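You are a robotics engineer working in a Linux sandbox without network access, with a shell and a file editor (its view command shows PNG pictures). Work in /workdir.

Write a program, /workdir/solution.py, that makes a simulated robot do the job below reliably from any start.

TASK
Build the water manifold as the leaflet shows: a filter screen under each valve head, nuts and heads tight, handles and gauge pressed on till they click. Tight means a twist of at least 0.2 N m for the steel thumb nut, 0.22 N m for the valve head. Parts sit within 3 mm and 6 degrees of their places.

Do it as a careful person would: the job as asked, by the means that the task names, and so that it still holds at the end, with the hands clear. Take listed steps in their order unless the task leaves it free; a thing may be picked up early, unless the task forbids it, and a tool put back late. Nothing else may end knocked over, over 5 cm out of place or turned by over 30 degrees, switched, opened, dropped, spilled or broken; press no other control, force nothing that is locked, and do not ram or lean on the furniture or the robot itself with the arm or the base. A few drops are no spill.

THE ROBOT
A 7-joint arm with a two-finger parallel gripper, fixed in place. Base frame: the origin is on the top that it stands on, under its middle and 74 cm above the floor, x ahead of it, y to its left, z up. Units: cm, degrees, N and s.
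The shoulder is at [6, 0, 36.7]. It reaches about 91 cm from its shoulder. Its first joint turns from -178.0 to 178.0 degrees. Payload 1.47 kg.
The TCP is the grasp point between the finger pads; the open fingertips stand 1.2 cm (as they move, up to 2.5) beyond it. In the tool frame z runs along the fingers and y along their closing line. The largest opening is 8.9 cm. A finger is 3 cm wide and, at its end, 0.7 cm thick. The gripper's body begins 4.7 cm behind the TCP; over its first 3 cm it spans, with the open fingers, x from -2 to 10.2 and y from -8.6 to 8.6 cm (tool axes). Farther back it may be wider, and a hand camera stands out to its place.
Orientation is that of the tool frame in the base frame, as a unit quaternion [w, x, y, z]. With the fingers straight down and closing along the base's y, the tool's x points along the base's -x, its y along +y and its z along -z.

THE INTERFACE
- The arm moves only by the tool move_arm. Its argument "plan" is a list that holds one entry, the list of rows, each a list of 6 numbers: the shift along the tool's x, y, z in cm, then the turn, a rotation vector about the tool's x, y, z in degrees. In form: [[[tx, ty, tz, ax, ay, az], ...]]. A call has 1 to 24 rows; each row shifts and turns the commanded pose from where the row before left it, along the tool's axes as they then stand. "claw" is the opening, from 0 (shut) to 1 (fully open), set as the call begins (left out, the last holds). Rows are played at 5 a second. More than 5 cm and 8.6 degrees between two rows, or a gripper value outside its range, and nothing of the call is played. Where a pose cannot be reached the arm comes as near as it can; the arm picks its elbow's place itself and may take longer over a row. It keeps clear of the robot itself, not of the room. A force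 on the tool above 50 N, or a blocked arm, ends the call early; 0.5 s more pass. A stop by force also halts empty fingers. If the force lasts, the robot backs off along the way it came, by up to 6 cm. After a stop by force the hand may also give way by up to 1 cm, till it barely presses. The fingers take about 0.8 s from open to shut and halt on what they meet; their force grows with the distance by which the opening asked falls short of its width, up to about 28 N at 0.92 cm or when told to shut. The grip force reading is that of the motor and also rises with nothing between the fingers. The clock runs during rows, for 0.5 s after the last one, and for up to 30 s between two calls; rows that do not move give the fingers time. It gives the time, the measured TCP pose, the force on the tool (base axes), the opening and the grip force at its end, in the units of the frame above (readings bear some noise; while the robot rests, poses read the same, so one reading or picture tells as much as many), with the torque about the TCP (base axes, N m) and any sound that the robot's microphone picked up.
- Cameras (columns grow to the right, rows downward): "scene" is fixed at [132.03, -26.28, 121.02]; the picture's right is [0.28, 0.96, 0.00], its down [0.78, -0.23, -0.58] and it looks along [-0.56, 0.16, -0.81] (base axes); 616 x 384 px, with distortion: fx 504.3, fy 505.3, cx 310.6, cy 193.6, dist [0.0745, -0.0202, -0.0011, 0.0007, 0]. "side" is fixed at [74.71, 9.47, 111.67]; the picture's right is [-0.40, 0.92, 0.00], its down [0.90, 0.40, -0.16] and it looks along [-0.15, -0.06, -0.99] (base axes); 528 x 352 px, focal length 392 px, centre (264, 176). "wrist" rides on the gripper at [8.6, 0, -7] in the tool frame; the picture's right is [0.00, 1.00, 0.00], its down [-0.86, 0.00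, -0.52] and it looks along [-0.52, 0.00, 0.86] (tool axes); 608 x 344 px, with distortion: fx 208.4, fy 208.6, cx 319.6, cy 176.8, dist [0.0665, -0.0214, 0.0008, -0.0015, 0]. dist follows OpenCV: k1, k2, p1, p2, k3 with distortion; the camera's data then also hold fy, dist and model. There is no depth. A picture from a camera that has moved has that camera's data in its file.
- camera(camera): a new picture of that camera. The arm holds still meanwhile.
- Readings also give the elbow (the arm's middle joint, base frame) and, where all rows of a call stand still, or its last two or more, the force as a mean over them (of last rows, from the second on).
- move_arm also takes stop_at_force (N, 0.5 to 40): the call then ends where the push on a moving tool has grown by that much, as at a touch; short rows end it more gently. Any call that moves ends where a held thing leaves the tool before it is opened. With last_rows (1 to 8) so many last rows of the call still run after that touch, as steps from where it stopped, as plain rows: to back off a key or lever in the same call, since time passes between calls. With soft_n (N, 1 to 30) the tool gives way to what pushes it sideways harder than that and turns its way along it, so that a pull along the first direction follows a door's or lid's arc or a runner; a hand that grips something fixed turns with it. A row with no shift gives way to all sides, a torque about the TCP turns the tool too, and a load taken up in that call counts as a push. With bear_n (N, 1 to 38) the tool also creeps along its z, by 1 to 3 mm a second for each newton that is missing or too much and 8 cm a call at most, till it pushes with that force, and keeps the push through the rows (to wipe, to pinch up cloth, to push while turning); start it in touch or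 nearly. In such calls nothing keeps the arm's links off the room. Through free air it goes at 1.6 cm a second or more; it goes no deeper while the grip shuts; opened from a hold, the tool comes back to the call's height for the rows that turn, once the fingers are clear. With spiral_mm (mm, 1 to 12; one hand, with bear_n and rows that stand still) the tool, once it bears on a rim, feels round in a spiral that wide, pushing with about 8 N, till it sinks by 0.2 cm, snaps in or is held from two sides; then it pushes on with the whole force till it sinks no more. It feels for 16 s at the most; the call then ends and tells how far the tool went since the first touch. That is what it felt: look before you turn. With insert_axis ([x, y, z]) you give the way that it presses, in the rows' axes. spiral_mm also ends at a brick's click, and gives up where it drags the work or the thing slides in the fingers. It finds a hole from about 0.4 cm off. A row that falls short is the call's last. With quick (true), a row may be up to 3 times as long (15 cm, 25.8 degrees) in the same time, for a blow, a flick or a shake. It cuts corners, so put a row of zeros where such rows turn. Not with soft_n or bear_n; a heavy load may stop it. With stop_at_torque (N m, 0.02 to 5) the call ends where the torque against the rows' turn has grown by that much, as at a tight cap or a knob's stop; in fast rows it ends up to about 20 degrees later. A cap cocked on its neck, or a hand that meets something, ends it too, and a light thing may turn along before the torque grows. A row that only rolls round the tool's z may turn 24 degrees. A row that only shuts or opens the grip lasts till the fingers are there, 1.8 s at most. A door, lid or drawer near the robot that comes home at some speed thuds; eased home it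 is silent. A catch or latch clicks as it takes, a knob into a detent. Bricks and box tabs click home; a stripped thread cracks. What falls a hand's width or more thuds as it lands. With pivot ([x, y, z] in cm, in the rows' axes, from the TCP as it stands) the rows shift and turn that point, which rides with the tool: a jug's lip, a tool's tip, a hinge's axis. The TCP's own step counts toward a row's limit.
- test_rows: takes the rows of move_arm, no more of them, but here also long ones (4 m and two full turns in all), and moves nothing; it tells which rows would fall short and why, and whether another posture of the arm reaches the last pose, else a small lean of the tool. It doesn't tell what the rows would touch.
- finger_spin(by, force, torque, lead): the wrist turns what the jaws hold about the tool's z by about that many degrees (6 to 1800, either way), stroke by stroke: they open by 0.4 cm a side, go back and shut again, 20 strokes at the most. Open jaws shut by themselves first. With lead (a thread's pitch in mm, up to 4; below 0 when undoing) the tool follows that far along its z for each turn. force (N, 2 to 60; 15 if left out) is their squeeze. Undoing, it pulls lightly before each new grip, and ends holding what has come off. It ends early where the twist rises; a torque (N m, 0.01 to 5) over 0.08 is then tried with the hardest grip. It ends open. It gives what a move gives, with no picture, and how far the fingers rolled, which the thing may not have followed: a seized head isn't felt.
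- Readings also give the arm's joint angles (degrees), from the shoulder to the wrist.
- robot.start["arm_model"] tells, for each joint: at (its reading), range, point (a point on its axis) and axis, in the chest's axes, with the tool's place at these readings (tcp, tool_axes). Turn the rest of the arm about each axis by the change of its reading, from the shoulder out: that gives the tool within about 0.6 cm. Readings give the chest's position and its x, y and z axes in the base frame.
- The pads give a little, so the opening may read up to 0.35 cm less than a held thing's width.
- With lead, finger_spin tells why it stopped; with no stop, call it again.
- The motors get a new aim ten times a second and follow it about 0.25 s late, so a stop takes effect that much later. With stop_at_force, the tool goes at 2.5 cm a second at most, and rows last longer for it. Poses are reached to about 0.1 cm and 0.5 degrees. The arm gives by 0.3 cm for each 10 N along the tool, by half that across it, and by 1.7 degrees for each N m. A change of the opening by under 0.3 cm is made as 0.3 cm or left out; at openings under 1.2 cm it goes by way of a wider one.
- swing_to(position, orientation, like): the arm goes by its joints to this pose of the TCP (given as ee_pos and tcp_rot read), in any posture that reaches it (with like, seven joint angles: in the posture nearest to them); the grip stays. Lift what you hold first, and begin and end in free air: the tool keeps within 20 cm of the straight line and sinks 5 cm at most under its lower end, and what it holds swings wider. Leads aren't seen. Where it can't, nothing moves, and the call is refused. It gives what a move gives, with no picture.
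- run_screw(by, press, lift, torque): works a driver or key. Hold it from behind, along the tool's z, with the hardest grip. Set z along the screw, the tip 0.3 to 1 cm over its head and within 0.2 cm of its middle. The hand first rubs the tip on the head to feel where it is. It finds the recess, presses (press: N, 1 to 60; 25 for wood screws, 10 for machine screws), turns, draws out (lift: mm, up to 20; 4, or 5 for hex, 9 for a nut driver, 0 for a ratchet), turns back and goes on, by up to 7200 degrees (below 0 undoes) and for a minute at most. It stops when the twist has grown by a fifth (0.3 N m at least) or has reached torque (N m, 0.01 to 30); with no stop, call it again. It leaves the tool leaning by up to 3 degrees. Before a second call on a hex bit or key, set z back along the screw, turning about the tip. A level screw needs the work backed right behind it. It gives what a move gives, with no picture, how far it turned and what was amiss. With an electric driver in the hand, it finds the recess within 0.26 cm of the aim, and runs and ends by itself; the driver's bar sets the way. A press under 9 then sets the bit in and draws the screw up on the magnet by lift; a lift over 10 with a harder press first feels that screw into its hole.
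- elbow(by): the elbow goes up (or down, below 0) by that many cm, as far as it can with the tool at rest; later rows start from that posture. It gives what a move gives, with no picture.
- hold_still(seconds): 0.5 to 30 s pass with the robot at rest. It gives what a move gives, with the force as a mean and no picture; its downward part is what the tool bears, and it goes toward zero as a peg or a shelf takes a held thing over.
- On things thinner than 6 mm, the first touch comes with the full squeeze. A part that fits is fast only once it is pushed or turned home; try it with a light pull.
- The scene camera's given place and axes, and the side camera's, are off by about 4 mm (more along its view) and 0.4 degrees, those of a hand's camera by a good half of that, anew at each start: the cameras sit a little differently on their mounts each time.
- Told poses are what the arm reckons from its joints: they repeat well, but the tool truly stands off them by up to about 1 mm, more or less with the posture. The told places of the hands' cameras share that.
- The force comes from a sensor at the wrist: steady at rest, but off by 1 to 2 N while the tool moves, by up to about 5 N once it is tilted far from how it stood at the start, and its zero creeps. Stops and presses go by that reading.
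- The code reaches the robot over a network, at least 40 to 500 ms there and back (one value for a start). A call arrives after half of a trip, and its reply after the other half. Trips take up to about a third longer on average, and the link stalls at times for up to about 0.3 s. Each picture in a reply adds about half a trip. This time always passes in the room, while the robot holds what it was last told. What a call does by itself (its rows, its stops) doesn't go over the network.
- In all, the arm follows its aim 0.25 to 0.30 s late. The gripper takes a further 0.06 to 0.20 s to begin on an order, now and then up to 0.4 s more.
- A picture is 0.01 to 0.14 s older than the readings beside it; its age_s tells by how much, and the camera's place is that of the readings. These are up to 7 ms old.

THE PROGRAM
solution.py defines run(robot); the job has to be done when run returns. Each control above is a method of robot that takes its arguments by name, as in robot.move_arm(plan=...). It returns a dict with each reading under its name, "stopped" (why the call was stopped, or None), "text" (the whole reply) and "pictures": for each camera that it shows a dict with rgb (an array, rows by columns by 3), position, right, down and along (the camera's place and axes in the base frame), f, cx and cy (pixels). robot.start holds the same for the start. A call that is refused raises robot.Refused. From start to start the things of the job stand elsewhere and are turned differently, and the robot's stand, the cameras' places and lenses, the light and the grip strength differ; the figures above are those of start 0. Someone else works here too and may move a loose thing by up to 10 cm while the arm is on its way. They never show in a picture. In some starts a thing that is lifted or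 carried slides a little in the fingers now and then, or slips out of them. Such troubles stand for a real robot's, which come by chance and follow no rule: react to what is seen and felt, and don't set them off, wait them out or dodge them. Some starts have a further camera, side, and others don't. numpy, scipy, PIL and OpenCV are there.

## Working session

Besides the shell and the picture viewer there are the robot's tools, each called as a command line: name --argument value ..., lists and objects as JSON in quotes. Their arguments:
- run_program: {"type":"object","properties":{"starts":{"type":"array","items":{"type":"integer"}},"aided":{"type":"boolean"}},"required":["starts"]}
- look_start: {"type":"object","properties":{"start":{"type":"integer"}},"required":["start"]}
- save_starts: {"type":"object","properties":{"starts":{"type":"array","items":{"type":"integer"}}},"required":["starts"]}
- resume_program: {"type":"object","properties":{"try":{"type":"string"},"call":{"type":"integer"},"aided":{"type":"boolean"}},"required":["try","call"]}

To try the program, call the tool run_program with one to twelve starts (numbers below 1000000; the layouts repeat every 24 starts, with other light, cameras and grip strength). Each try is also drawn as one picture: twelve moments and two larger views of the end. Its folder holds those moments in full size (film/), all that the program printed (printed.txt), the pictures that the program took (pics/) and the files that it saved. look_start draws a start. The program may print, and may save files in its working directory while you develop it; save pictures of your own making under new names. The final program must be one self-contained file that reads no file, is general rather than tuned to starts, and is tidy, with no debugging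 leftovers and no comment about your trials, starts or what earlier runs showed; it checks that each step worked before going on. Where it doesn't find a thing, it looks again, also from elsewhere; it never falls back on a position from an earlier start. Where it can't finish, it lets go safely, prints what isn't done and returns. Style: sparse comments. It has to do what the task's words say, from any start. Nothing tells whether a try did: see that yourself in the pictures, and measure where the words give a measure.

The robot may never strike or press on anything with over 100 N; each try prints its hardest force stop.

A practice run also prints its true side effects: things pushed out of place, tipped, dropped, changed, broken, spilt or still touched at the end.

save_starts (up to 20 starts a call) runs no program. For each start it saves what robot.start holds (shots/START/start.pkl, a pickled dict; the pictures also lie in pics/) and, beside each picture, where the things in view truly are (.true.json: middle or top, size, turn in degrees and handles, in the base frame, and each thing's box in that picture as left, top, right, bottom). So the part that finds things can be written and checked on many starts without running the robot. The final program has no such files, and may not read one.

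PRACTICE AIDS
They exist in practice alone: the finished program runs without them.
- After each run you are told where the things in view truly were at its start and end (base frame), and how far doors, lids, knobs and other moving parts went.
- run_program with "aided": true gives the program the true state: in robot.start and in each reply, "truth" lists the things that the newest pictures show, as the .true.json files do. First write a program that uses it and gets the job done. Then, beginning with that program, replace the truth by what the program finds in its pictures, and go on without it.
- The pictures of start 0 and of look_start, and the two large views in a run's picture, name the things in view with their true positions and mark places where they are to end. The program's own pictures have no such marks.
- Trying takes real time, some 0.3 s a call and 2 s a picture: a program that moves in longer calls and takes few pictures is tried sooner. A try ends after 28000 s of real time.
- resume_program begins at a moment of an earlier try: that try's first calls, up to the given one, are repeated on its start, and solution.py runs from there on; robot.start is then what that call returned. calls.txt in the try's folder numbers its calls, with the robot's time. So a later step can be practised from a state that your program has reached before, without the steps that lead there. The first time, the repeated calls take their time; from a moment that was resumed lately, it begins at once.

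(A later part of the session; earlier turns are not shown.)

```bash
cd /workdir && ls && wc -l src/*
```

```text
__pycache__
col.py
dev.py
dimfit.py
e1.py
e2.py
e3.py
e4.py
e5.py
e6.py
e7.py
e8.py
e9.py
ed.py
exlib.py
explib.py
f1.py
f2.py
f3.py
final.sh
geo.py
lg.sh
m1.py
m2.py
m3.py
m4.py
m5.py
mk.sh
pics
py.sh
recal.py
runs
shots
show.py
solution.py
src
st_hold.py
start0
sv.py
t1.py
t10.py
t11.py
t12.py
t13.py
t14.py
t15.py
t16.py
t17.py
t2.sh
t5.py
t7.py
t8.py
t9.py
t_cal.py
t_det.py
t_find.py
t_gap.py
t_hold.py
t_hold2.py
t_ik.py
t_mat.py
t_plan.py
tmp
truth.py
up.py
v_all.py
v_det.py
v_heat.py
v_hold.py
     2 src/devhead.py
    47 src/devtools.py
   298 src/p0_base.py
   136 src/p1_parts.py
    99 src/p2_fit.py
   112 src/p3_find.py
   215 src/p45_detect.py
   352 src/p4_arm.py
   320 src/p5_look.py
   223 src/p6_grasp.py
   331 src/p7_job.py
  2135 total
```

```bash
cd /workdir && cat lg.sh && ./lg.sh 030_start49 11 13 | cut -c1-220 | head -150
```

```text
#!/bin/sh
# lg.sh run from to : log of steps from..to
awk -v a=$2 -v b=${3:-$2} '/== step/{s=$4} s>=a && s<=b' runs/$1/log.txt | sed 's/  */ /g; s/stopped in row/row/' | cut -c1-170
 91 == step 11 valve head (-5.5, 4.4) call 282 t 987.0 wall 1675 cpu 99 mem 233 things 20
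 93 inspect valve head 2 3.59 0.56 valve head e head [-0. -0.03 0.01] tilt 126/126
 93 plan 21.54 112.0 tilt 30.86 open 5.2 at [26.13 16.1 1.69] 125.88
 94 recheck [0.03 0.04 0. ] 0.55 e head [-0.03 -0.06 0.01] tilt 126/126
 94 lower 0.82 [-0.03 -0.05] t 1005.4 B [25.29 15.44 4.78] F [1.2, 0.0, 0.9] gap 5.21 row 6: touch
 94 lower 0.81 [-0.08 -0.03] t 1006.9 B [25.34 15.46 4.77] F [0.8, -1.6, 1.8] gap 5.15 row 3: touch
 94 TROUBLE the fingers don't get round the valve head t 1006.9 B [25.34 15.46 4.77] F [0.8, -1.6, 1.8] gap 5.15 row 3: touch
 96 inspect valve head 2 1.01 0.54 valve head e head [ 0.01 0.06 -0.04] tilt 90/90
 96 plan 10.23 12.0 tilt 37.5 open 6.0 at [ 31.73 -14.48 2.84] 90.0
 97 recheck [ 0.02 -0. 0. ] 0.64 e head [-0.02 0.06 -0.04] tilt 90/90
 97 lower 0.07 [-0.02 -0.03] t 1030.8 B [ 31.74 -14.23 4.44] F [-0.6, 0.7, -0.3] gap 5.96 
 97 shut t 1032.9 B [ 31.75 -14.22 4.45] F [-0.7, 0.4, 0.1] gap 3.61 
 97 lifted t 1034.7 B [ 31.72 -14.19 9.38] F [-0.7, 0.5, -1.6] gap 3.61 
 98 hold False slip [-0.06 0.12] 0.64 sup 0.64 0.16 px 1.02 true e head [-0.05 -0.03 0.05] tilt 90/90
 98 carried t 1038.7 B [ 25.88 -11.51 9.52] F [1.9, 1.3, -0.2] gap 3.61 
 99 hold False slip [-0.09 0.13] 0.69 sup 0.53 0.19 px 0.96 true e head [-0.04 -0.02 0.05] tilt 12/12
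 99 lower -0.02 [0.02 0.09] t 1043.5 B [ 25.97 -11.6 4.5 ] F [1.3, 1.0, 1.3] gap 3.61 row 11: touch
 99 released t 1045.2 B [ 25.97 -11.6 4.5 ] F [1.1, 1.2, 1.2] gap 5.04 
101 inspect valve head 2 0.61 0.49 valve head e head [-0.02 0.07 0.11] tilt 0/0
101 plan 1.04 final tilt 0.0 open 6.0 at [ 26.03 -10.46 3.67] 0.0
102 recheck [0.01 0.02 0. ] 0.5 e head [-0.03 0.05 0.03] tilt 0/0
102 lower -0.03 [0. 0.01] t 1062.4 B [ 26.04 -10.49 4.23] F [0.5, 0.2, 0.3] gap 5.99 
102 shut t 1064.5 B [ 26.05 -10.48 4.23] F [0.5, 0.1, 0.5] gap 3.11 
102 lifted t 1066.3 B [ 26.03 -10.46 9.29] F [0.8, 0.7, -0.6] gap 3.11 
103 hold False slip [0.03 0.01] -0.22 sup 0.5 0.01 px 0.62 true e head [-0.02 -0.01 0.03] tilt 0/0
103 carried t 1069.9 B [-5.54 4.37 14.32] F [0.4, 0.2, -0.7] gap 3.11 
104 hold False slip [-0.02 0. ] 0.41 sup 0.5 0.01 px 0.29 true e head [ 0.09 0.01 -0.04] tilt 0/0
104 align [-0.01 -0.03 -0.02] 0.55
104 lower -0.17 [-0.03 0.01] t 1075.1 B [-5.54 4.42 9.32] F [0.2, 0.3, 0.3] gap 3.11 row 12: touch
104 bear {'soft_n': 1} [-0.03 0.01 -0.17] 0.26 t 1077.3 B [-5.54 4.42 9.32] F [0.4, 1.5, 5.3] gap 3.11 
104 turned t 1083.2 B [-5.51 4.42 9.23] F [2.4, 2.3, 2.6] gap 3.11 
104 pulled 0.0 t 1084.8 B [-5.51 4.42 9.23] F [1.4, 1.0, 0.8] gap 3.11 row 4: touch
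104 released t 1086.5 B [-5.51 4.41 9.23] F [0.6, 0.1, 0.5] gap 4.96 
105 align [ 0. -0.06 -0.03] 0.54
105 confirm 0.48 [0.02 0.01 8.67] 31.48 e head [ 0.01 0.03 -0.04] tilt 0/0
105 lower 0.06 [ 0.03 -0.02] t 1099.0 B [-5.58 4.45 9.44] F [0.6, 0.4, 0.6] gap 4.96 
105 spin t 1150.4 B [-5.5 4.44 9.05] F [0.7, 0.2, 0.4] gap 5.43 fingers rolled: 720.0
105 spin t 1176.8 B [-5.55 4.43 9. ] F [0.4, 0.3, 0.4] gap 5.35 the twist at the wrist rose to the torque asked for fingers rolled: 187.0
106 align [-0.01 -0.04 -0.01] 0.54
106 confirm 0.51 [ 0.01 -0.01 8.2 ] 18.57 e head [0. 0.01 0.01] tilt 0/0
106 == step 12 valve head (5.5, -4.4) call 337 t 1180.1 wall 1956 cpu 109 mem 233 things 20
108 inspect valve head 2 0.82 0.48 valve head e head [-0.06 0.05 -0.04] tilt 108/110
108 plan 13.37 12.0 tilt 49.99 open 6.0 at [ 46.32 -15.04 1.44] 109.99
109 recheck [-0.04 0.01 0. ] 0.54 e head [-0.03 0.03 -0.04] tilt 108/110
109 lower -0.0 [-0.03 -0.03] t 1213.6 B [ 46.82 -15.35 3.01] F [0.8, 2.2, 0.7] gap 5.96 
109 shut t 1215.4 B [ 46.82 -15.35 3.02] F [0.6, 2.4, 1.1] gap 3.61 
109 lifted t 1217.3 B [ 46.78 -15.39 8.02] F [0.7, 2.4, -0.3] gap 3.61 
110 hold False slip [-0.04 0.01] -2.57 sup 0.4 0.12 px 0.81 true e head [-0.05 -0.06 0. ] tilt 108/110
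110 carried t 1223.2 B [ 27.46 -11.63 9.28] F [1.7, 1.2, 0.4] gap 3.61 
111 hold False slip [-0.01 -0.01] -2.56 sup 0.46 0.1 px 0.83 true e head [0.03 0. 0.02] tilt 11/12
111 lower -0.04 [-0.05 -0.02] t 1228.0 B [ 27.44 -11.59 4.22] F [1.4, 1.0, 1.5] gap 3.61 row 11: touch
111 released t 1229.8 B [ 27.44 -11.59 4.22] F [1.7, 1.0, 1.5] gap 5.04 
113 inspect valve head 2 0.49 0.48 valve head e head [-0.03 0.05 0.05] tilt 0/0
113 plan 1.08 final tilt 0.0 open 6.0 at [ 27.45 -10.41 3.67] 0.0
114 recheck [-0.01 0.02 0. ] 0.5 e head [-0.02 0.03 0.03] tilt 0/0
114 lower -0.01 [-0.01 -0.05] t 1247.0 B [ 27.45 -10.37 4.25] F [0.6, 0.1, 0.4] gap 5.99 
114 shut t 1249.1 B [ 27.44 -10.44 4.26] F [1.0, 0.4, 0.5] gap 3.11 
114 lifted t 1250.9 B [ 27.47 -10.4 9.31] F [0.4, 0.2, -0.8] gap 3.11 
115 hold False slip [0.05 0.03] 0.22 sup 0.46 0.04 px 1.19 true e head [ 0.05 -0.02 0.02] tilt 0/0
115 carried t 1254.1 B [ 5.34 -4.33 14.47] F [0.5, 0.5, -0.7] gap 3.11 
116 hold False slip [ 0.1 -0.03] -0.36 sup 0.44 0.06 px 1.02 true e head [ 0.14 0.01 -0.02] tilt 0/0
116 align [-0.06 -0.06 -0.01] 0.53
116 lower -0.17 [-0.03 0.01] t 1259.5 B [ 5.44 -4.34 9.36] F [-1.6, -1.1, 1.4] gap 3.11 row 13: touch
116 bear {'soft_n': 1} [-0.03 0.01 -0.17] 0.11 t 1261.8 B [ 5.44 -4.34 9.36] F [-0.6, 0.1, 4.6] gap 3.11 
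116 turned t 1267.2 B [ 5.45 -4.36 9.25] F [2.7, 2.7, 4.2] gap 3.11 
116 pulled 0.0 t 1269.2 B [ 5.45 -4.36 9.25] F [3.8, 2.6, -0.4] gap 3.11 row 5: touch
116 released t 1271.0 B [ 5.49 -4.19 9.25] F [0.4, 0.1, 0.4] gap 4.96 
117 align [-0.06 -0.08 -0. ] 0.63
117 confirm 0.49 [0.05 0.04 8.66] 45.15 e head [ 0.06 0.07 -0.06] tilt 0/0
117 lower 0.02 [ 0.05 -0.01] t 1280.6 B [ 5.39 -4.32 9.41] F [0.7, 0.2, 0.2] gap 4.96 
117 spin t 1333.5 B [ 5.49 -4.34 9.14] F [0.8, 0.1, 0.2] gap 5.15 fingers rolled: 720.0
117 spin t 1359.8 B [ 5.43 -4.35 9.06] F [0.9, 0.2, 0.0] gap 4.76 the twist at the wrist rose to the torque asked for fingers rolled: 192.0
118 align [-0.06 -0.08 -0.03] 0.6
118 confirm 0.48 [0.05 0.05 8.2 ] 31.07 e head [0.07 0.07 0.03] tilt 0/0
118 == step 13 valve head (-5.5, -4.4) call 387 t 1363.1 wall 2235 cpu 115 mem 233 things 20
120 inspect valve head 2 4.28 0.57 valve head e head [ 0.02 -0.01 0.02] tilt 125/126
120 plan 22.4 112.0 tilt 39.77 open 5.2 at [26.14 16.13 1.68] 125.88
121 recheck [-0.01 -0.01 0. ] 0.62 e head [ 0.03 -0. 0.02] tilt 125/126
121 lower 0.68 [0.05 0.06] t 1389.9 B [26.35 14.44 4.32] F [1.2, 0.1, 3.1] gap 5.15 row 7: touch
121 lower 0.56 [-0.03 -0.01] t 1391.5 B [26.36 14.54 4.2 ] F [0.8, 0.5, 1.7] gap 5.15 row 4: touch
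121 TROUBLE the fingers don't get round the valve head t 1391.5 B [26.36 14.54 4.2 ] F [0.8, 0.5, 1.7] gap 5.15 row 4: touch
123 inspect valve head 2 3.69 0.54 valve head e head [ 0. -0.01 0.09] tilt 125/126
123 plan 24.44 112.0 tilt 39.77 open 5.2 at [26.12 16.12 1.61] 125.87
123 travel fails 1 38 38 out of reach, approached as far as the arm can: row 6 (row 6: the arm would meet the robot [ 1.3 -2.3 47.6 167.2 -3.5 38.2 -84. ] [ 41. 12. -0. 1
123 TROUBLE the arm didn't get to its place t 1405.4 B [27.16 13.12 9.28] F [1.3, 0.5, 0.2] gap 5.15 
125 inspect valve head 2 8.59 0.63 valve head e head [ 0.02 -0. 0.08] tilt 125/126
125 plan 24.43 112.0 tilt 39.78 open 5.2 at [26.13 16.13 1.62] 125.87
125 travel fails 1 26 26 out of reach, approached as far as the arm can: row 15 (row 15: the arm would meet the rob [ 30.8 10.7 -6.7 159.8 16.3 48.6 60.2] [ 41. 12. -0. 1
125 TROUBLE the arm didn't get to its place t 1426.1 B [25.18 15.71 8.1 ] F [1.4, -0.1, 1.0] gap 5.15 
127 inspect valve head 2 4.55 0.57 valve head e head [ 0.02 -0. 0.02] tilt 125/126
127 plan 24.5 112.0 tilt 39.78 open 5.2 at [26.13 16.13 1.68] 125.86
127 travel fails 1 6 6 out of reach, approached as far as the arm can: row 4 (row 4: the arm would meet the robot [ 37.6 11.9 3.5 154.2 -3.1 54.2 156.8] [ 41. 12. -0. 156
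127 TROUBLE the arm didn't get to its place t 1441.2 B [25.74 13.96 9.14] F [1.5, 0.8, 0.9] gap 5.15 
129 inspect valve head 2 4.68 0.56 valve head e head [ 0.02 -0.01 0.03] tilt 125/126
129 plan 24.48 112.0 tilt 39.78 open 5.2 at [26.14 16.13 1.67] 125.86
129 travel fails 1 6 6 out of reach, approached as far as the arm can: row 4 (row 4: the arm would meet the robot [ 38.3 11.8 2.7 154.3 -2.7 54.1 156.1] [ 41. 12. -0. 156
129 TROUBLE the arm didn't get to its place t 1454.7 B [25.77 14.01 9.18] F [1.6, 0.5, 0.7] gap 5.15 
131 inspect valve head 2 4.71 0.56 valve head e head [ 0.01 -0.02 0.04] tilt 125/126
131 plan 24.38 112.0 tilt 39.79 open 5.2 at [26.14 16.11 1.66] 125.85
131 travel fails 1 6 6 out of reach, approached as far as the arm can: row 5 (row 5: the arm would meet the robot [ 38.9 11.7 2. 154.4 -2.4 53.9 156.2] [ 41. 12. -0. 156.
131 TROUBLE the arm didn't get to its place t 1468.3 B [25.76 13.98 9.15] F [1.6, 1.0, 1.0] gap 5.15 
133 inspect valve head 2 4.37 0.56 valve head e head [ 0.03 -0.01 0.02] tilt 125/126
133 plan 24.48 112.0 tilt 39.79 open 5.2 at [26.14 16.13 1.68] 125.85
133 travel fails 1 6 6 out of reach, approached as far as the arm can: row 5 (row 5: the arm would meet the robot [ 43.4 11.9 -2.1 154.4 -1.5 53.6 155.4] [ 41. 12. -0. 15
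133 TROUBLE the arm didn't get to its place t 1482.0 B [25.77 14. 9.06] F [1.3, 0.7, 1.0] gap 5.15 
135 inspect valve head 2 4.24 0.56 valve head e head [0.01 0. 0.01] tilt 125/126
135 plan 24.49 112.0 tilt 39.8 open 5.2 at [26.12 16.13 1.69] 125.85
135 travel fails 1 6 6 out of reach, approached as far as the arm can: row 5 (row 5: the arm would meet the robot [ 43.5 11.9 -2.2 154.4 -1.7 53.9 155.5] [ 41. 12. -0. 15
135 TROUBLE the arm didn't get to its place t 1495.6 B [25.68 14.01 9.1 ] F [1.8, 1.0, 0.8] gap 5.15 
137 inspect valve head 2 4.7 0.56 valve head e head [ 0.03 -0.01 0.07] tilt 125/126
137 plan 24.47 112.0 tilt 39.8 open 5.2 at [26.15 16.13 1.63] 125.84
137 travel fails 1 6 6 out of reach, approached as far as the arm can: row 4 (row 4: the arm would meet the robot [ 48.4 12.4 -6.9 154. -0.3 54.1 153.8] [ 41. 12. -0. 156
137 TROUBLE the arm didn't get to its place t 1509.1 B [25.69 14. 9.05] F [2.0, 0.8, 0.9] gap 5.15 
139 inspect valve head 2 4.47 0.56 valve head e head [ 0.01 -0.01 0.01] tilt 125/126
139 plan 24.42 112.0 tilt 39.81 open 5.2 at [26.13 16.12 1.69] 125.83
139 travel fails 1 6 6 out of reach, approached as far as the arm can: row 6 (row 6: the arm would meet the robot [ 48. 12. -6.5 154.3 -0.4 53.8 154. ] [ 41. 12. -0. 156.
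139 TROUBLE the arm didn't get to its place t 1523.0 B [25.71 13.96 9.09] F [1.6, 0.8, 0.9] gap 5.15 
141 inspect valve head 2 4.34 0.55 valve head e head [ 0.03 -0.01 0.06] tilt 125/126
141 plan 24.42 112.0 tilt 39.81 open 5.2 at [26.15 16.13 1.64] 125.83
141 travel fails 1 6 6 out of reach, approached as far as the arm can: row 4 (row 4: the arm would meet the robot [ 53.2 12.3 -11.5 154.3 1.2 53.9 153.3] [ 41. 12. -0. 15
141 TROUBLE the arm didn't get to its place t 1536.5 B [25.69 14.02 9.07] F [1.3, 0.8, 0.7] gap 5.15 
143 inspect valve head 2 4.36 0.55 valve head e head [0.03 0.01 0.01] tilt 125/126
143 plan 24.51 112.0 tilt 39.82 open 5.2 at [26.13 16.15 1.69] 125.82
143 travel fails 1 6 6 out of reach, approached as far as the arm can: row 4 (row 4: the arm would meet the robot [ 52.5 12.2 -10.7 154.3 0.9 53.8 153.6] [ 41. 12. -0. 15
143 TROUBLE the arm didn't get to its place t 1549.9 B [25.69 14. 9.08] F [1.6, 1.0, 0.7] gap 5.15 
145 inspect valve head 2 4.44 0.55 valve head e head [ 0.02 -0.01 0.03] tilt 125/126
145 plan 24.45 112.0 tilt 39.83 open 5.2 at [26.14 16.13 1.67] 125.82
145 travel fails 1 6 6 out of reach, approached as far as the arm can: row 4 (row 4: the arm would meet the robot [ 56.6 12.6 -14.6 154.1 2.1 53.9 152.2] [ 41. 12. -0. 15
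145 TROUBLE the arm didn't get to its place t 1563.4 B [25.71 13.98 9.02] F [1.5, 0.9, 0.8] gap 5.15 
147 inspect valve head 2 4.61 0.57 valve head e head [ 0.04 -0.01 0.04] tilt 125/126
147 plan 24.49 112.0 tilt 39.83 open 5.2 at [26.15 16.14 1.66] 125.81
147 travel fails 1 6 6 out of reach, approached as far as the arm can: row 5 (row 5: the arm would meet the robot [ 59.6 13. -17.4 153.9 3. 54.3 151.3] [ 41. 12. -0. 156.
147 TROUBLE the arm didn't get to its place t 1577.1 B [25.69 14. 9.07] F [1.4, 0.7, 0.8] gap 5.15 
147 END 6 left t 1581.0 B [24.25 4.5 31.97] F [1.5, 0.7, 0.4] gap 5.15 
```

```bash
cd /workdir && cat src/p0_base.py src/p1_parts.py
```

```text
"""Builds the water manifold: bars, clamp bars, nuts, screens, valve heads, handles, gauge.

Units are cm, degrees and N. A pose is a 4 x 4 matrix in the base frame.
"""
import collections
import contextlib
import functools
import itertools
import operator

import cv2
import numpy as np
from scipy import ndimage, optimize
from scipy.spatial.transform import Rotation

X, Y, Z = np.eye(3)


class Trouble(Exception):
    """A step did not work out; it may be tried again."""


class Displaced(Trouble):
    """The bracket isn't where it was."""


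class Hopeless(Exception):
    """The job can't be carried on."""


# ---------------------------------------------------------------- geometry

def length(v):
    return np.sqrt(np.einsum("...i,...i", v, v))


def unit(v):
    v = np.asarray(v, float)
    return v / np.maximum(length(v), 1e-12)[..., None]


def turn(axis, degrees):
    return cv2.Rodrigues(np.radians(degrees) * unit(axis))[0]


def pose(position=(0, 0, 0), rotation=None):
    T = np.eye(4)
    T[:3, 3] = position
    if rotation is not None:
        T[:3, :3] = rotation
    return T


def flat_pose(x, y, z, yaw):
    return pose((x, y, z), turn(Z, yaw))


def frame(z, x_hint):
    z = unit(z)
    y = unit(np.cross(z, x_hint))
    return np.column_stack([np.cross(y, z), y, z])


def inverse(T):
    return pose(-T[:3, :3].T @ T[:3, 3], T[:3, :3].T)


def apply(T, points):
    return np.asarray(points, float) @ T[:3, :3].T + T[:3, 3]


def apply_each(poses, points):
    return points @ np.swapaxes(poses[..., :3, :3], -1, -2) + poses[..., None, :3, 3]


def shifted(T, by):
    return pose(T[:3, 3] + by, T[:3, :3])


def nudged(T, twist):
    """T moved by twist[:3] and turned about its own origin by twist[3:] (radians)."""
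    return pose(T[:3, 3] + twist[:3], cv2.Rodrigues(np.array(twist[3:], float))[0] @ T[:3, :3])


def rotvec(R):
    return Rotation.from_matrix(R).as_rotvec()


def rolled(degrees):
    return pose(rotation=turn(X, degrees))


def roll_of(T):
    return np.degrees(np.arctan2(T[2, 1], T[2, 2]))


def twist_between(A, B):
    return np.r_[B[:3, 3] - A[:3, 3], rotvec(B[:3, :3] @ A[:3, :3].T)]


def distance(A, B):
    return float(np.linalg.norm(A[:3, 3] - B[:3, 3]))


def angle(a, b):
    return float(np.degrees(np.arccos(np.clip(unit(a) @ unit(b), -1, 1))))


def rotation_onto(a, b):
    axis = np.cross(a, b)
    return turn(axis if np.linalg.norm(axis) > 1e-9 else X, angle(a, b))


def heading(v):
    return float(np.degrees(np.arctan2(v[1], v[0])))


def wrap(degrees, period=360):
    return (degrees + period / 2) % period - period / 2


class Solid:
    """A convex body between two polygons of equally many corners."""

    def __init__(self, low, high, smooth=False, colour=None):
        self.corners = np.vstack([low, high]).astype(float)
        self.smooth = smooth
        self.colour = colour

    def at(self, T):
        low, high = np.split(apply(T, self.corners), 2)
        return Solid(low, high, self.smooth, self.colour)


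def box(x0, x1, y0, y1, z0, z1, colour=None):
    ring = [(x0, y0), (x1, y0), (x1, y1), (x0, y1)]
    return Solid([(*p, z0) for p in ring], [(*p, z1) for p in ring], colour=colour)


def drum(radius, z0, z1, colour=None, sides=24, top=None, phase=0):
    a = np.radians(phase + 360 * np.arange(sides) / sides)
    ring = np.c_[np.cos(a), np.sin(a), np.zeros(sides)]
    return Solid(ring * radius + Z * z0, ring * (top or radius) + Z * z1, sides > 8, colour)


class Shape:
    """A union of convex solids, with their faces and edges."""

    def __init__(self, *solids):
        self.solids = solids
        normals, offsets, starts, ends, sides, sharp = [], [], [], [], [], []
        for solid in solids:
            low, high = np.split(solid.corners, 2)
            n, first = len(low), len(offsets)
            low_next, high_next = np.roll(low, -1, 0), np.roll(high, -1, 0)
            caps = [np.cross(r[n // 3] - r[0], r[2 * n // 3] - r[0]) for r in (low, high)]
            normal = unit(np.vstack([np.cross(low_next - low, high - low), caps]))
            anchor = np.vstack([low, low[0], high[0]])
            normal *= np.sign(np.sum(normal * (anchor - solid.corners.mean(0)), 1))[:, None]
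            starts.append(first)
            normals.extend(normal)
            offsets.extend(np.sum(normal * anchor, 1))
            for i in range(n):
                ends += [(low[i], high[i]), (low[i], low_next[i]), (high[i], high_next[i])]
                sides += [(first + i, first + j) for j in ((i - 1) % n, n, n + 1)]
                sharp += [not solid.smooth, True, True]
        self.normals, self.offsets = np.array(normals), np.array(offsets)
        self.starts, self.ends = np.array(starts), np.array(ends)
        self.sides, self.sharp = np.array(sides), np.array(sharp)
        self.corners = np.vstack([s.corners for s in solids])
        self.radius = float(np.linalg.norm(self.corners, axis=1).max())

    def gap(self, points):
        """Lower bound of each point's distance from the shape; below 0 inside."""
        heights = points @ self.normals.T - self.offsets
        return np.maximum.reduceat(heights, self.starts, axis=-1).min(-1)

    def hides(self, eye, points, shrink=0.015):
        if len(points) * len(self.offsets) > 2e5:
            return np.concatenate([self.hides(eye, half) for half in np.array_split(points, 2)])
        rate = (points - eye) @ self.normals.T
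        rate[np.abs(rate) < 1e-9] = 1e-9
        t = (self.offsets - shrink - self.normals @ eye) / rate
        enter = np.maximum.reduceat(np.where(rate < 0, t, 0), self.starts, axis=1)
        leave = np.minimum.reduceat(np.where(rate > 0, t, 1), self.starts, axis=1)
        return (enter < leave).any(1)

    def along_edges(self, edges, spacing):
        """Evenly spread samples of these edges, as edge numbers and fractions."""
        lengths = length(self.ends[edges, 1] - self.ends[edges, 0])
        total = np.cumsum(lengths)
        marks = np.arange(spacing / 2, total[-1], spacing)
        k = np.searchsorted(total, marks)
        return edges[k], 1 - (total[k] - marks) / lengths[k]

    def edge_points(self, edges, fraction):
        a, b = self.ends[edges, 0], self.ends[edges, 1]
        return a + (b - a) * fraction[:, None], unit(b - a)

    def visible_edges(self, eye, spacing):
        front = (self.normals @ eye > self.offsets)[self.sides]
        drawn = (front[:, 0] != front[:, 1]) | (self.sharp & front.any(1))
        edges, fraction = self.along_edges(np.flatnonzero(drawn), spacing)
        seen = ~self.hides(eye, self.edge_points(edges, fraction)[0])
        return edges[seen], fraction[seen]

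    def wire(self, spacing):
        return self.edge_points(*self.along_edges(np.flatnonzero(self.sharp), spacing))[0]

    def cloud(self):
        return self.wire(0.4)


def tip_depth(gap):
    """How far the fingertips stand beyond the TCP at this opening."""
    return float(np.sqrt(5.5 ** 2 - (gap / 2 - 0.9) ** 2) - 2.99)


def slab(x, y0, y1, z):
    return [(-x, y0, z), (x, y0, z), (x, y1, z), (-x, y1, z)]


def finger_solids(gap):
    tip, inner = tip_depth(gap), gap / 2
    one = [box(-1.55, 1.55, inner, inner + 0.7, tip - 1.7, tip),
           Solid(slab(1.55, inner, inner + 1.25, tip - 4.1), slab(1.55, inner, inner + 1.0, tip - 1.7)),
           Solid(slab(1.6, inner + 0.2, inner + 3.4, tip - 6.9), slab(1.6, inner + 0.2, inner + 1.9, tip - 3.8)),
           Solid(slab(1.6, 1.2, 5.6, -9.0), slab(1.6, inner + 0.3, inner + 3.9, tip - 5.6))]
    return one + [s.at(flat_pose(0, 0, 0, 180)) for s in one]


class View:
    """A picture with its camera's pose and lens."""

    def __init__(self, picture, tool=None, gap=None):
        self.rgb = np.ascontiguousarray(picture["rgb"])
        axes = np.column_stack([picture[k] for k in ("right", "down", "along")])
        self.told = pose(picture["position"], frame(axes[:, 2], axes[:, 0]))
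        self.pose = self.told
        self.focal = np.array([picture["f"], picture.get("fy", picture["f"])])
        self.centre = np.array([picture["cx"], picture["cy"]])
        self.dist = np.array(picture.get("dist", np.zeros(5)), float)
        self.tool = tool
        self.size = np.array(self.rgb.shape[1::-1])
        self.clear = np.zeros(self.rgb.shape[:2], np.uint8)
        self.clear[3:-3, 3:-3] = 1
        if tool is not None:
            self.clear[-20:] = 0
            for solid in finger_solids(gap):
                self.fill(self.clear, apply(tool, solid.corners), 0)
            self.clear = cv2.erode(self.clear, np.ones((7, 7), np.uint8))

    @property
    def eye(self):
        return self.pose[:3, 3]

    def tones(self):
        return np.log(self.rgb.astype(np.float32) + 60)

    def project(self, points):
        local = (np.asarray(points, float) - self.eye) @ self.pose[:3, :3]
        flat = local[..., :2] / np.maximum(local[..., 2:], 0.5)
        x, y = flat[..., 0], flat[..., 1]
        r2 = np.minimum(x * x + y * y, 3.2)
        k1, k2, p1, p2, k3 = self.dist
        radial = 1 + r2 * (k1 + r2 * (k2 + r2 * k3))
        bent = np.stack([x * radial + 2 * p1 * x * y + p2 * (r2 + 2 * x * x),
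                         y * radial + 2 * p2 * x * y + p1 * (r2 + 2 * y * y)], -1)
        return bent * self.focal + self.centre

    def rays(self, pixels):
        bent = (np.asarray(pixels, float).reshape(-1, 1, 2) - self.centre) / self.focal
        flat = cv2.undistortPoints(bent, np.eye(3), self.dist).reshape(-1, 2)
        return unit(np.c_[flat, np.ones(len(flat))]) @ self.pose[:3, :3].T

    def on_level(self, pixels, z):
        rays = self.rays(pixels)
        return self.eye + rays * ((z - self.eye[2]) / np.minimum(rays[:, 2:], -1e-3))

    def fill(self, canvas, points, value):
        pixels = np.clip(self.project(points), -3000, 3000)
        hull = cv2.convexHull(np.round(pixels * 8).astype(np.int32))
        cv2.fillConvexPoly(canvas, hull, value, shift=3)

    def shows(self, pixels):
        u, v = np.moveaxis(np.clip(np.round(pixels), 0, self.size - 1).astype(int), -1, 0)
        return self.clear[v, u] > 0

    def scale(self, point):
        """Pixels per cm at this point."""
        return self.focal[0] / max((point - self.eye) @ self.pose[:3, 2], 3.0)


def sample(image, pixels):
    pixels = np.asarray(pixels, np.float32)
    return cv2.remap(image, pixels[..., 0], pixels[..., 1], cv2.INTER_LINEAR, borderMode=cv2.BORDER_REPLICATE)


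# ---------------------------------------------------------------- the things of the job

MAT_TOP = 1.2
MAT_SPAN = (-42, 42, -18, 14)
TABLE_EDGE, TABLE_BACK = -22.3, 46
BAR_Y, STUD_X, PORT_X, PORT_TOP = 4.4, 10.3, 5.5, 2.7
SEAT_Z, SADDLE_TOP, STUD_TOP = 2.7, 4.6, 7.7
ON_OUTLETS = 28  # the roll of a bar that leans on its side outlets
HALF_TURN = flat_pose(0, 0, 0, 180)
ALONG_X = pose(rotation=turn(Y, 90))


def twice(*solids):
    return [*solids, *(s.at(HALF_TURN) for s in solids)]


def hole(radius, z, way=1):
    return drum(radius, z, z + 0.02 * way, "hole", sides=16)


def bracket_shape():
    saddle = twice(box(9.52, 11.1, -7.18, 7.18, 1.7, SEAT_Z, "black"),
                   box(9.52, 11.1, -3.0, 3.0, SEAT_Z, SADDLE_TOP, "black"),
                   box(9.52, 11.1, 5.8, 7.18, SEAT_Z, SADDLE_TOP, "black"),
                   box(9.52, 11.1, -7.18, -5.8, SEAT_Z, SADDLE_TOP, "black"),
                   drum(0.27, SADDLE_TOP, STUD_TOP, "steel", sides=12).at(pose((STUD_X, 0, 0))))
    return Shape(box(-13.45, 13.45, -9.45, 8.45, MAT_TOP, 1.7, "steel"),
                 box(-8.5, 8.5, 3.2, 5.6, 1.7, 1.72, "red"), box(-2.2, 2.2, 0.3, 1.7, 1.7, 1.72, "red"),
                 box(-8.5, 8.5, -5.6, -3.2, 1.7, 1.72, "blue"), box(-2.2, 2.2, -8.9, -7.5, 1.7, 1.72, "blue"), *saddle)


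def bar_shape(colour):
    def octagon(flat, x0, x1, paint):
        return drum(flat / np.cos(np.pi / 8), x0, x1, paint, sides=8, phase=22.5).at(ALONG_X)

    solids = [octagon(1.3, -11.3, 11.3, "brass"),
              *twice(octagon(1.6, 8.1, 9.4, colour), drum(1.2, 11.3, 12.48, "brass").at(ALONG_X))]
    for x in (-PORT_X, PORT_X):
        solids += [s.at(pose((x, 0, 0))) for s in (drum(1.18, 0.6, PORT_TOP, "brass"), hole(0.83, PORT_TOP))]
        solids.append(drum(0.7, 1.3, 2.7, "brass").at(pose((x, 0, 0.2), turn(X, 90))))
    if colour == "blue":
        solids += [drum(0.86, 1.1, PORT_TOP, "brass"), hole(0.56, PORT_TOP)]
    return Shape(*solids)


def handle_shape(colour):
    ring = np.array([turn(Z, a) @ (1.83, y, 0) for a in (0, 90, 180, 270) for y in (-0.15, 0.15)])
    lobes = Solid(ring - 0.4 * Z, ring + 0.9 * Z, True, colour)
    return Shape(lobes, lobes.at(flat_pose(0, 0, 0, 45)), drum(0.9, -0.9, -0.4, colour),
                 drum(0.71, 0.9, 0.94, "white"), hole(0.38, -0.9, -1))


BRACKET = bracket_shape()
HOT_BAR, COLD_BAR = bar_shape("red"), bar_shape("blue")
CLAMP = Shape(box(-6.6, 6.6, -0.75, 0.75, -0.7, 0.7, "steel"), hole(0.35, 0.7), hole(0.35, -0.7, -1))
NUT = Shape(drum(1.23, -0.4, 0.89, "steel"), drum(0.73, -0.89, -0.4, "steel"), hole(0.29, 0.89), hole(0.29, -0.89, -1))
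SCREEN = Shape(drum(0.74, -0.6, 0.6, "mesh"), *(drum(0.75, 0.6 * s, 1.3 * s, "white", top=0.65) for s in (1, -1)))
HEAD = Shape(drum(1.79, -2.45, -0.2, "brass", sides=6, phase=30), drum(1.58, -0.2, 0.15, "brass", top=1.44),
             drum(1.02, 0.15, 1.32, "brass"), drum(0.34, 1.32, 2.42, "brass"), hole(1.28, -2.45, -1))
RED_HANDLE, BLUE_HANDLE = handle_shape("red"), handle_shape("blue")
GAUGE = Shape(drum(1.98, 0.4, 2.0, "black"), drum(1.83, 2.0, 2.04, "white"), drum(0.74, -0.3, 0.4, "brass"),
              drum(0.47, -2.0, -0.3, "brass"))
RING = Shape(drum(1.6, -0.7, 0.7, "brown"), hole(0.55, 0.7))


def resting(tilts, yaws, spins=(0,), about=Y):
    return [turn(Z, yaw) @ turn(about, tilt) @ turn(Z, spin) for tilt in tilts for yaw in yaws for spin in spins]


class Kind:
    """A sort of part.

    paint and rests: its telling colour and the ways it may lie.
    width and band: its width in the jaws and the span of its z that they may hold.
    floor: the lowest z of the part that the fingertips may reach at its seat.
    heights: its height where it would meet the seat's rim, where it is entered, and where it is home.
    """

    def __init__(self, name, shape, count, paint, rests, width=0, band=(), floor=0, heights=(0, 0, 0), thread=None):
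        self.name, self.shape, self.count, self.paint, self.rests = name, shape, count, paint, rests
        self.width, self.band, self.floor, self.thread = width, band, floor, thread
        self.rim, self.entered, self.home = heights
        self.long = shape.radius > 4
        self.yaws = (0, 20, 40) if shape is HEAD else (0,)
        self.faces = (0, -90) if shape is CLAMP else (0, -45, -90, -180, -230) if self.long else (0,)

    def face(self, T):
        """The roll that goes with the face on which a bar in this pose lies; 0 where it is the right way up."""
        return min(self.faces, key=lambda face: abs(wrap(roll_of(T) - face, 180 if self.shape is CLAMP else 360)))


Thread = collections.namedtuple("Thread", "lead torque")
ROUND, FINE = range(0, 360, 20), range(0, 360, 6)
HOT, COLD = (Kind(name, shape, 1, "brass", resting([0], FINE), 2.6, (-0.7, 0.55), -1.7, (5.9, 4.1, 4.1))
             for name, shape in (("hot bar", HOT_BAR), ("cold bar", COLD_BAR)))
CLAMPS = Kind("clamp bar", CLAMP, 2, "pale", resting([0, 90], FINE[:30], about=X) + resting([10], FINE),
              1.5, (-0.5, 0.7), -1.2, (8.4, 6.1, 6.1))
NUTS = Kind("thumb nut", NUT, 2, "pale", resting([0, 180], [0]) + resting([90], ROUND),
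            2.4, (-0.4, 0.89), -0.65, (8.6, 8.3, 7.7), Thread(1.0, 0.28))
SCREENS = Kind("filter screen", SCREEN, 4, "pale", resting([0], [0]) + resting([90], ROUND[:9]),
               1.5, (0.2, 1.3), -0.8, (8.1, 6.7, 6.7))
HEADS = Kind("valve head", HEAD, 4, "brass", resting([0], ROUND[:3]) + resting([65, 90, 110, 130], ROUND, [30]),
             3.6, (-1.7, -0.2), -2.2, (9.25, 8.95, 8.2), Thread(2.0, 0.31))
REDS, BLUES = (Kind(paint + " handle", shape, 2, paint, resting([0, 180], [0, 15, 30]) + resting([30, 90], ROUND),
                    3.7, (-0.4, 0.9), -1.6, (11.5, 10.6, 10.5))
               for paint, shape in (("red", RED_HANDLE), ("blue", BLUE_HANDLE)))
GAUGES = Kind("gauge", GAUGE, 1, "pale", resting([0, 180], [0]) + resting([55, 90], ROUND),
              3.9, (0.4, 2.0), -1.0, (8.8, 7.58, 7.35))
RINGS = Kind("ring", RING, 1, "brown", resting([0], [0]))
FAMILIES = [(HOT, COLD), (GAUGES,), (CLAMPS,), (REDS,), (BLUES,), (HEADS,), (RINGS,), (NUTS, SCREENS)]

BENCH = Shape(box(-150, 150, TABLE_EDGE, 60, -4, 0), box(*MAT_SPAN, 0, MAT_TOP))
LEAFLET = Shape(Solid([(-21.1, 0, 0.4), (21.1, 0, 0.4), (21.1, 0.05, 0.4), (-21.1, 0.05, 0.4)],
                      [(-21.1, 15.1, 26.5), (21.1, 15.1, 26.5), (21.1, 15.15, 26.5), (-21.1, 15.15, 26.5)]))
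LEAFLET_STAND = Shape(Solid([(-21.2, -0.3, 0), (21.2, -0.3, 0), (21.2, 17, 0), (-21.2, 17, 0)],
                            [(-21.2, 15.1, 26.7), (21.2, 15.1, 26.7), (21.2, 17, 26.7), (-21.2, 17, 26.7)]))
SHOULDER = np.array([6.0, 0.0, 36.7])
STAND = Shape(box(-18, 12.5, -13.3, 22.2, 6.8, 10), drum(10, 0, 7, sides=12),
              drum(6.4, 10, 12, sides=12).at(pose((6, 0, 0))),
              drum(5.2, 12, 32, sides=12).at(pose((6, 0, 0))),
              drum(3.5, 10, 120, sides=12).at(pose((-10.9, 16.5, 0))))
CAMERA_MOUNT = pose((8.55, 0, -7.03), frame((-0.517, 0, 0.856), Y))


@functools.lru_cache(None)
def hand_model(gap):
    """The hand's shape and points on its edges, in the tool frame."""
    tip, inner = tip_depth(gap), gap / 2
    wedge = Solid(slab(1.55, inner, inner + 2.9, tip - 6), slab(1.55, inner, inner + 0.7, tip))
    shape = Shape(*twice(wedge, *finger_solids(gap)[2:4]),
                  box(-2, 2, -3, 3, -7.7, -4.7), box(-3.9, 3.9, -5.5, 5.5, -15, -7.7),
                  box(-5.6, -3.9, -2, 2, -14.5, -8), box(3.9, 8, -1.2, 1.2, -14.5, -8),
                  box(-2.2, 2.2, -2.2, 2.2, -2.7, 0).at(CAMERA_MOUNT), drum(4.4, -26, -15, sides=8))
    return shape, np.vstack([shape.corners, shape.wire(2.0)])
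```

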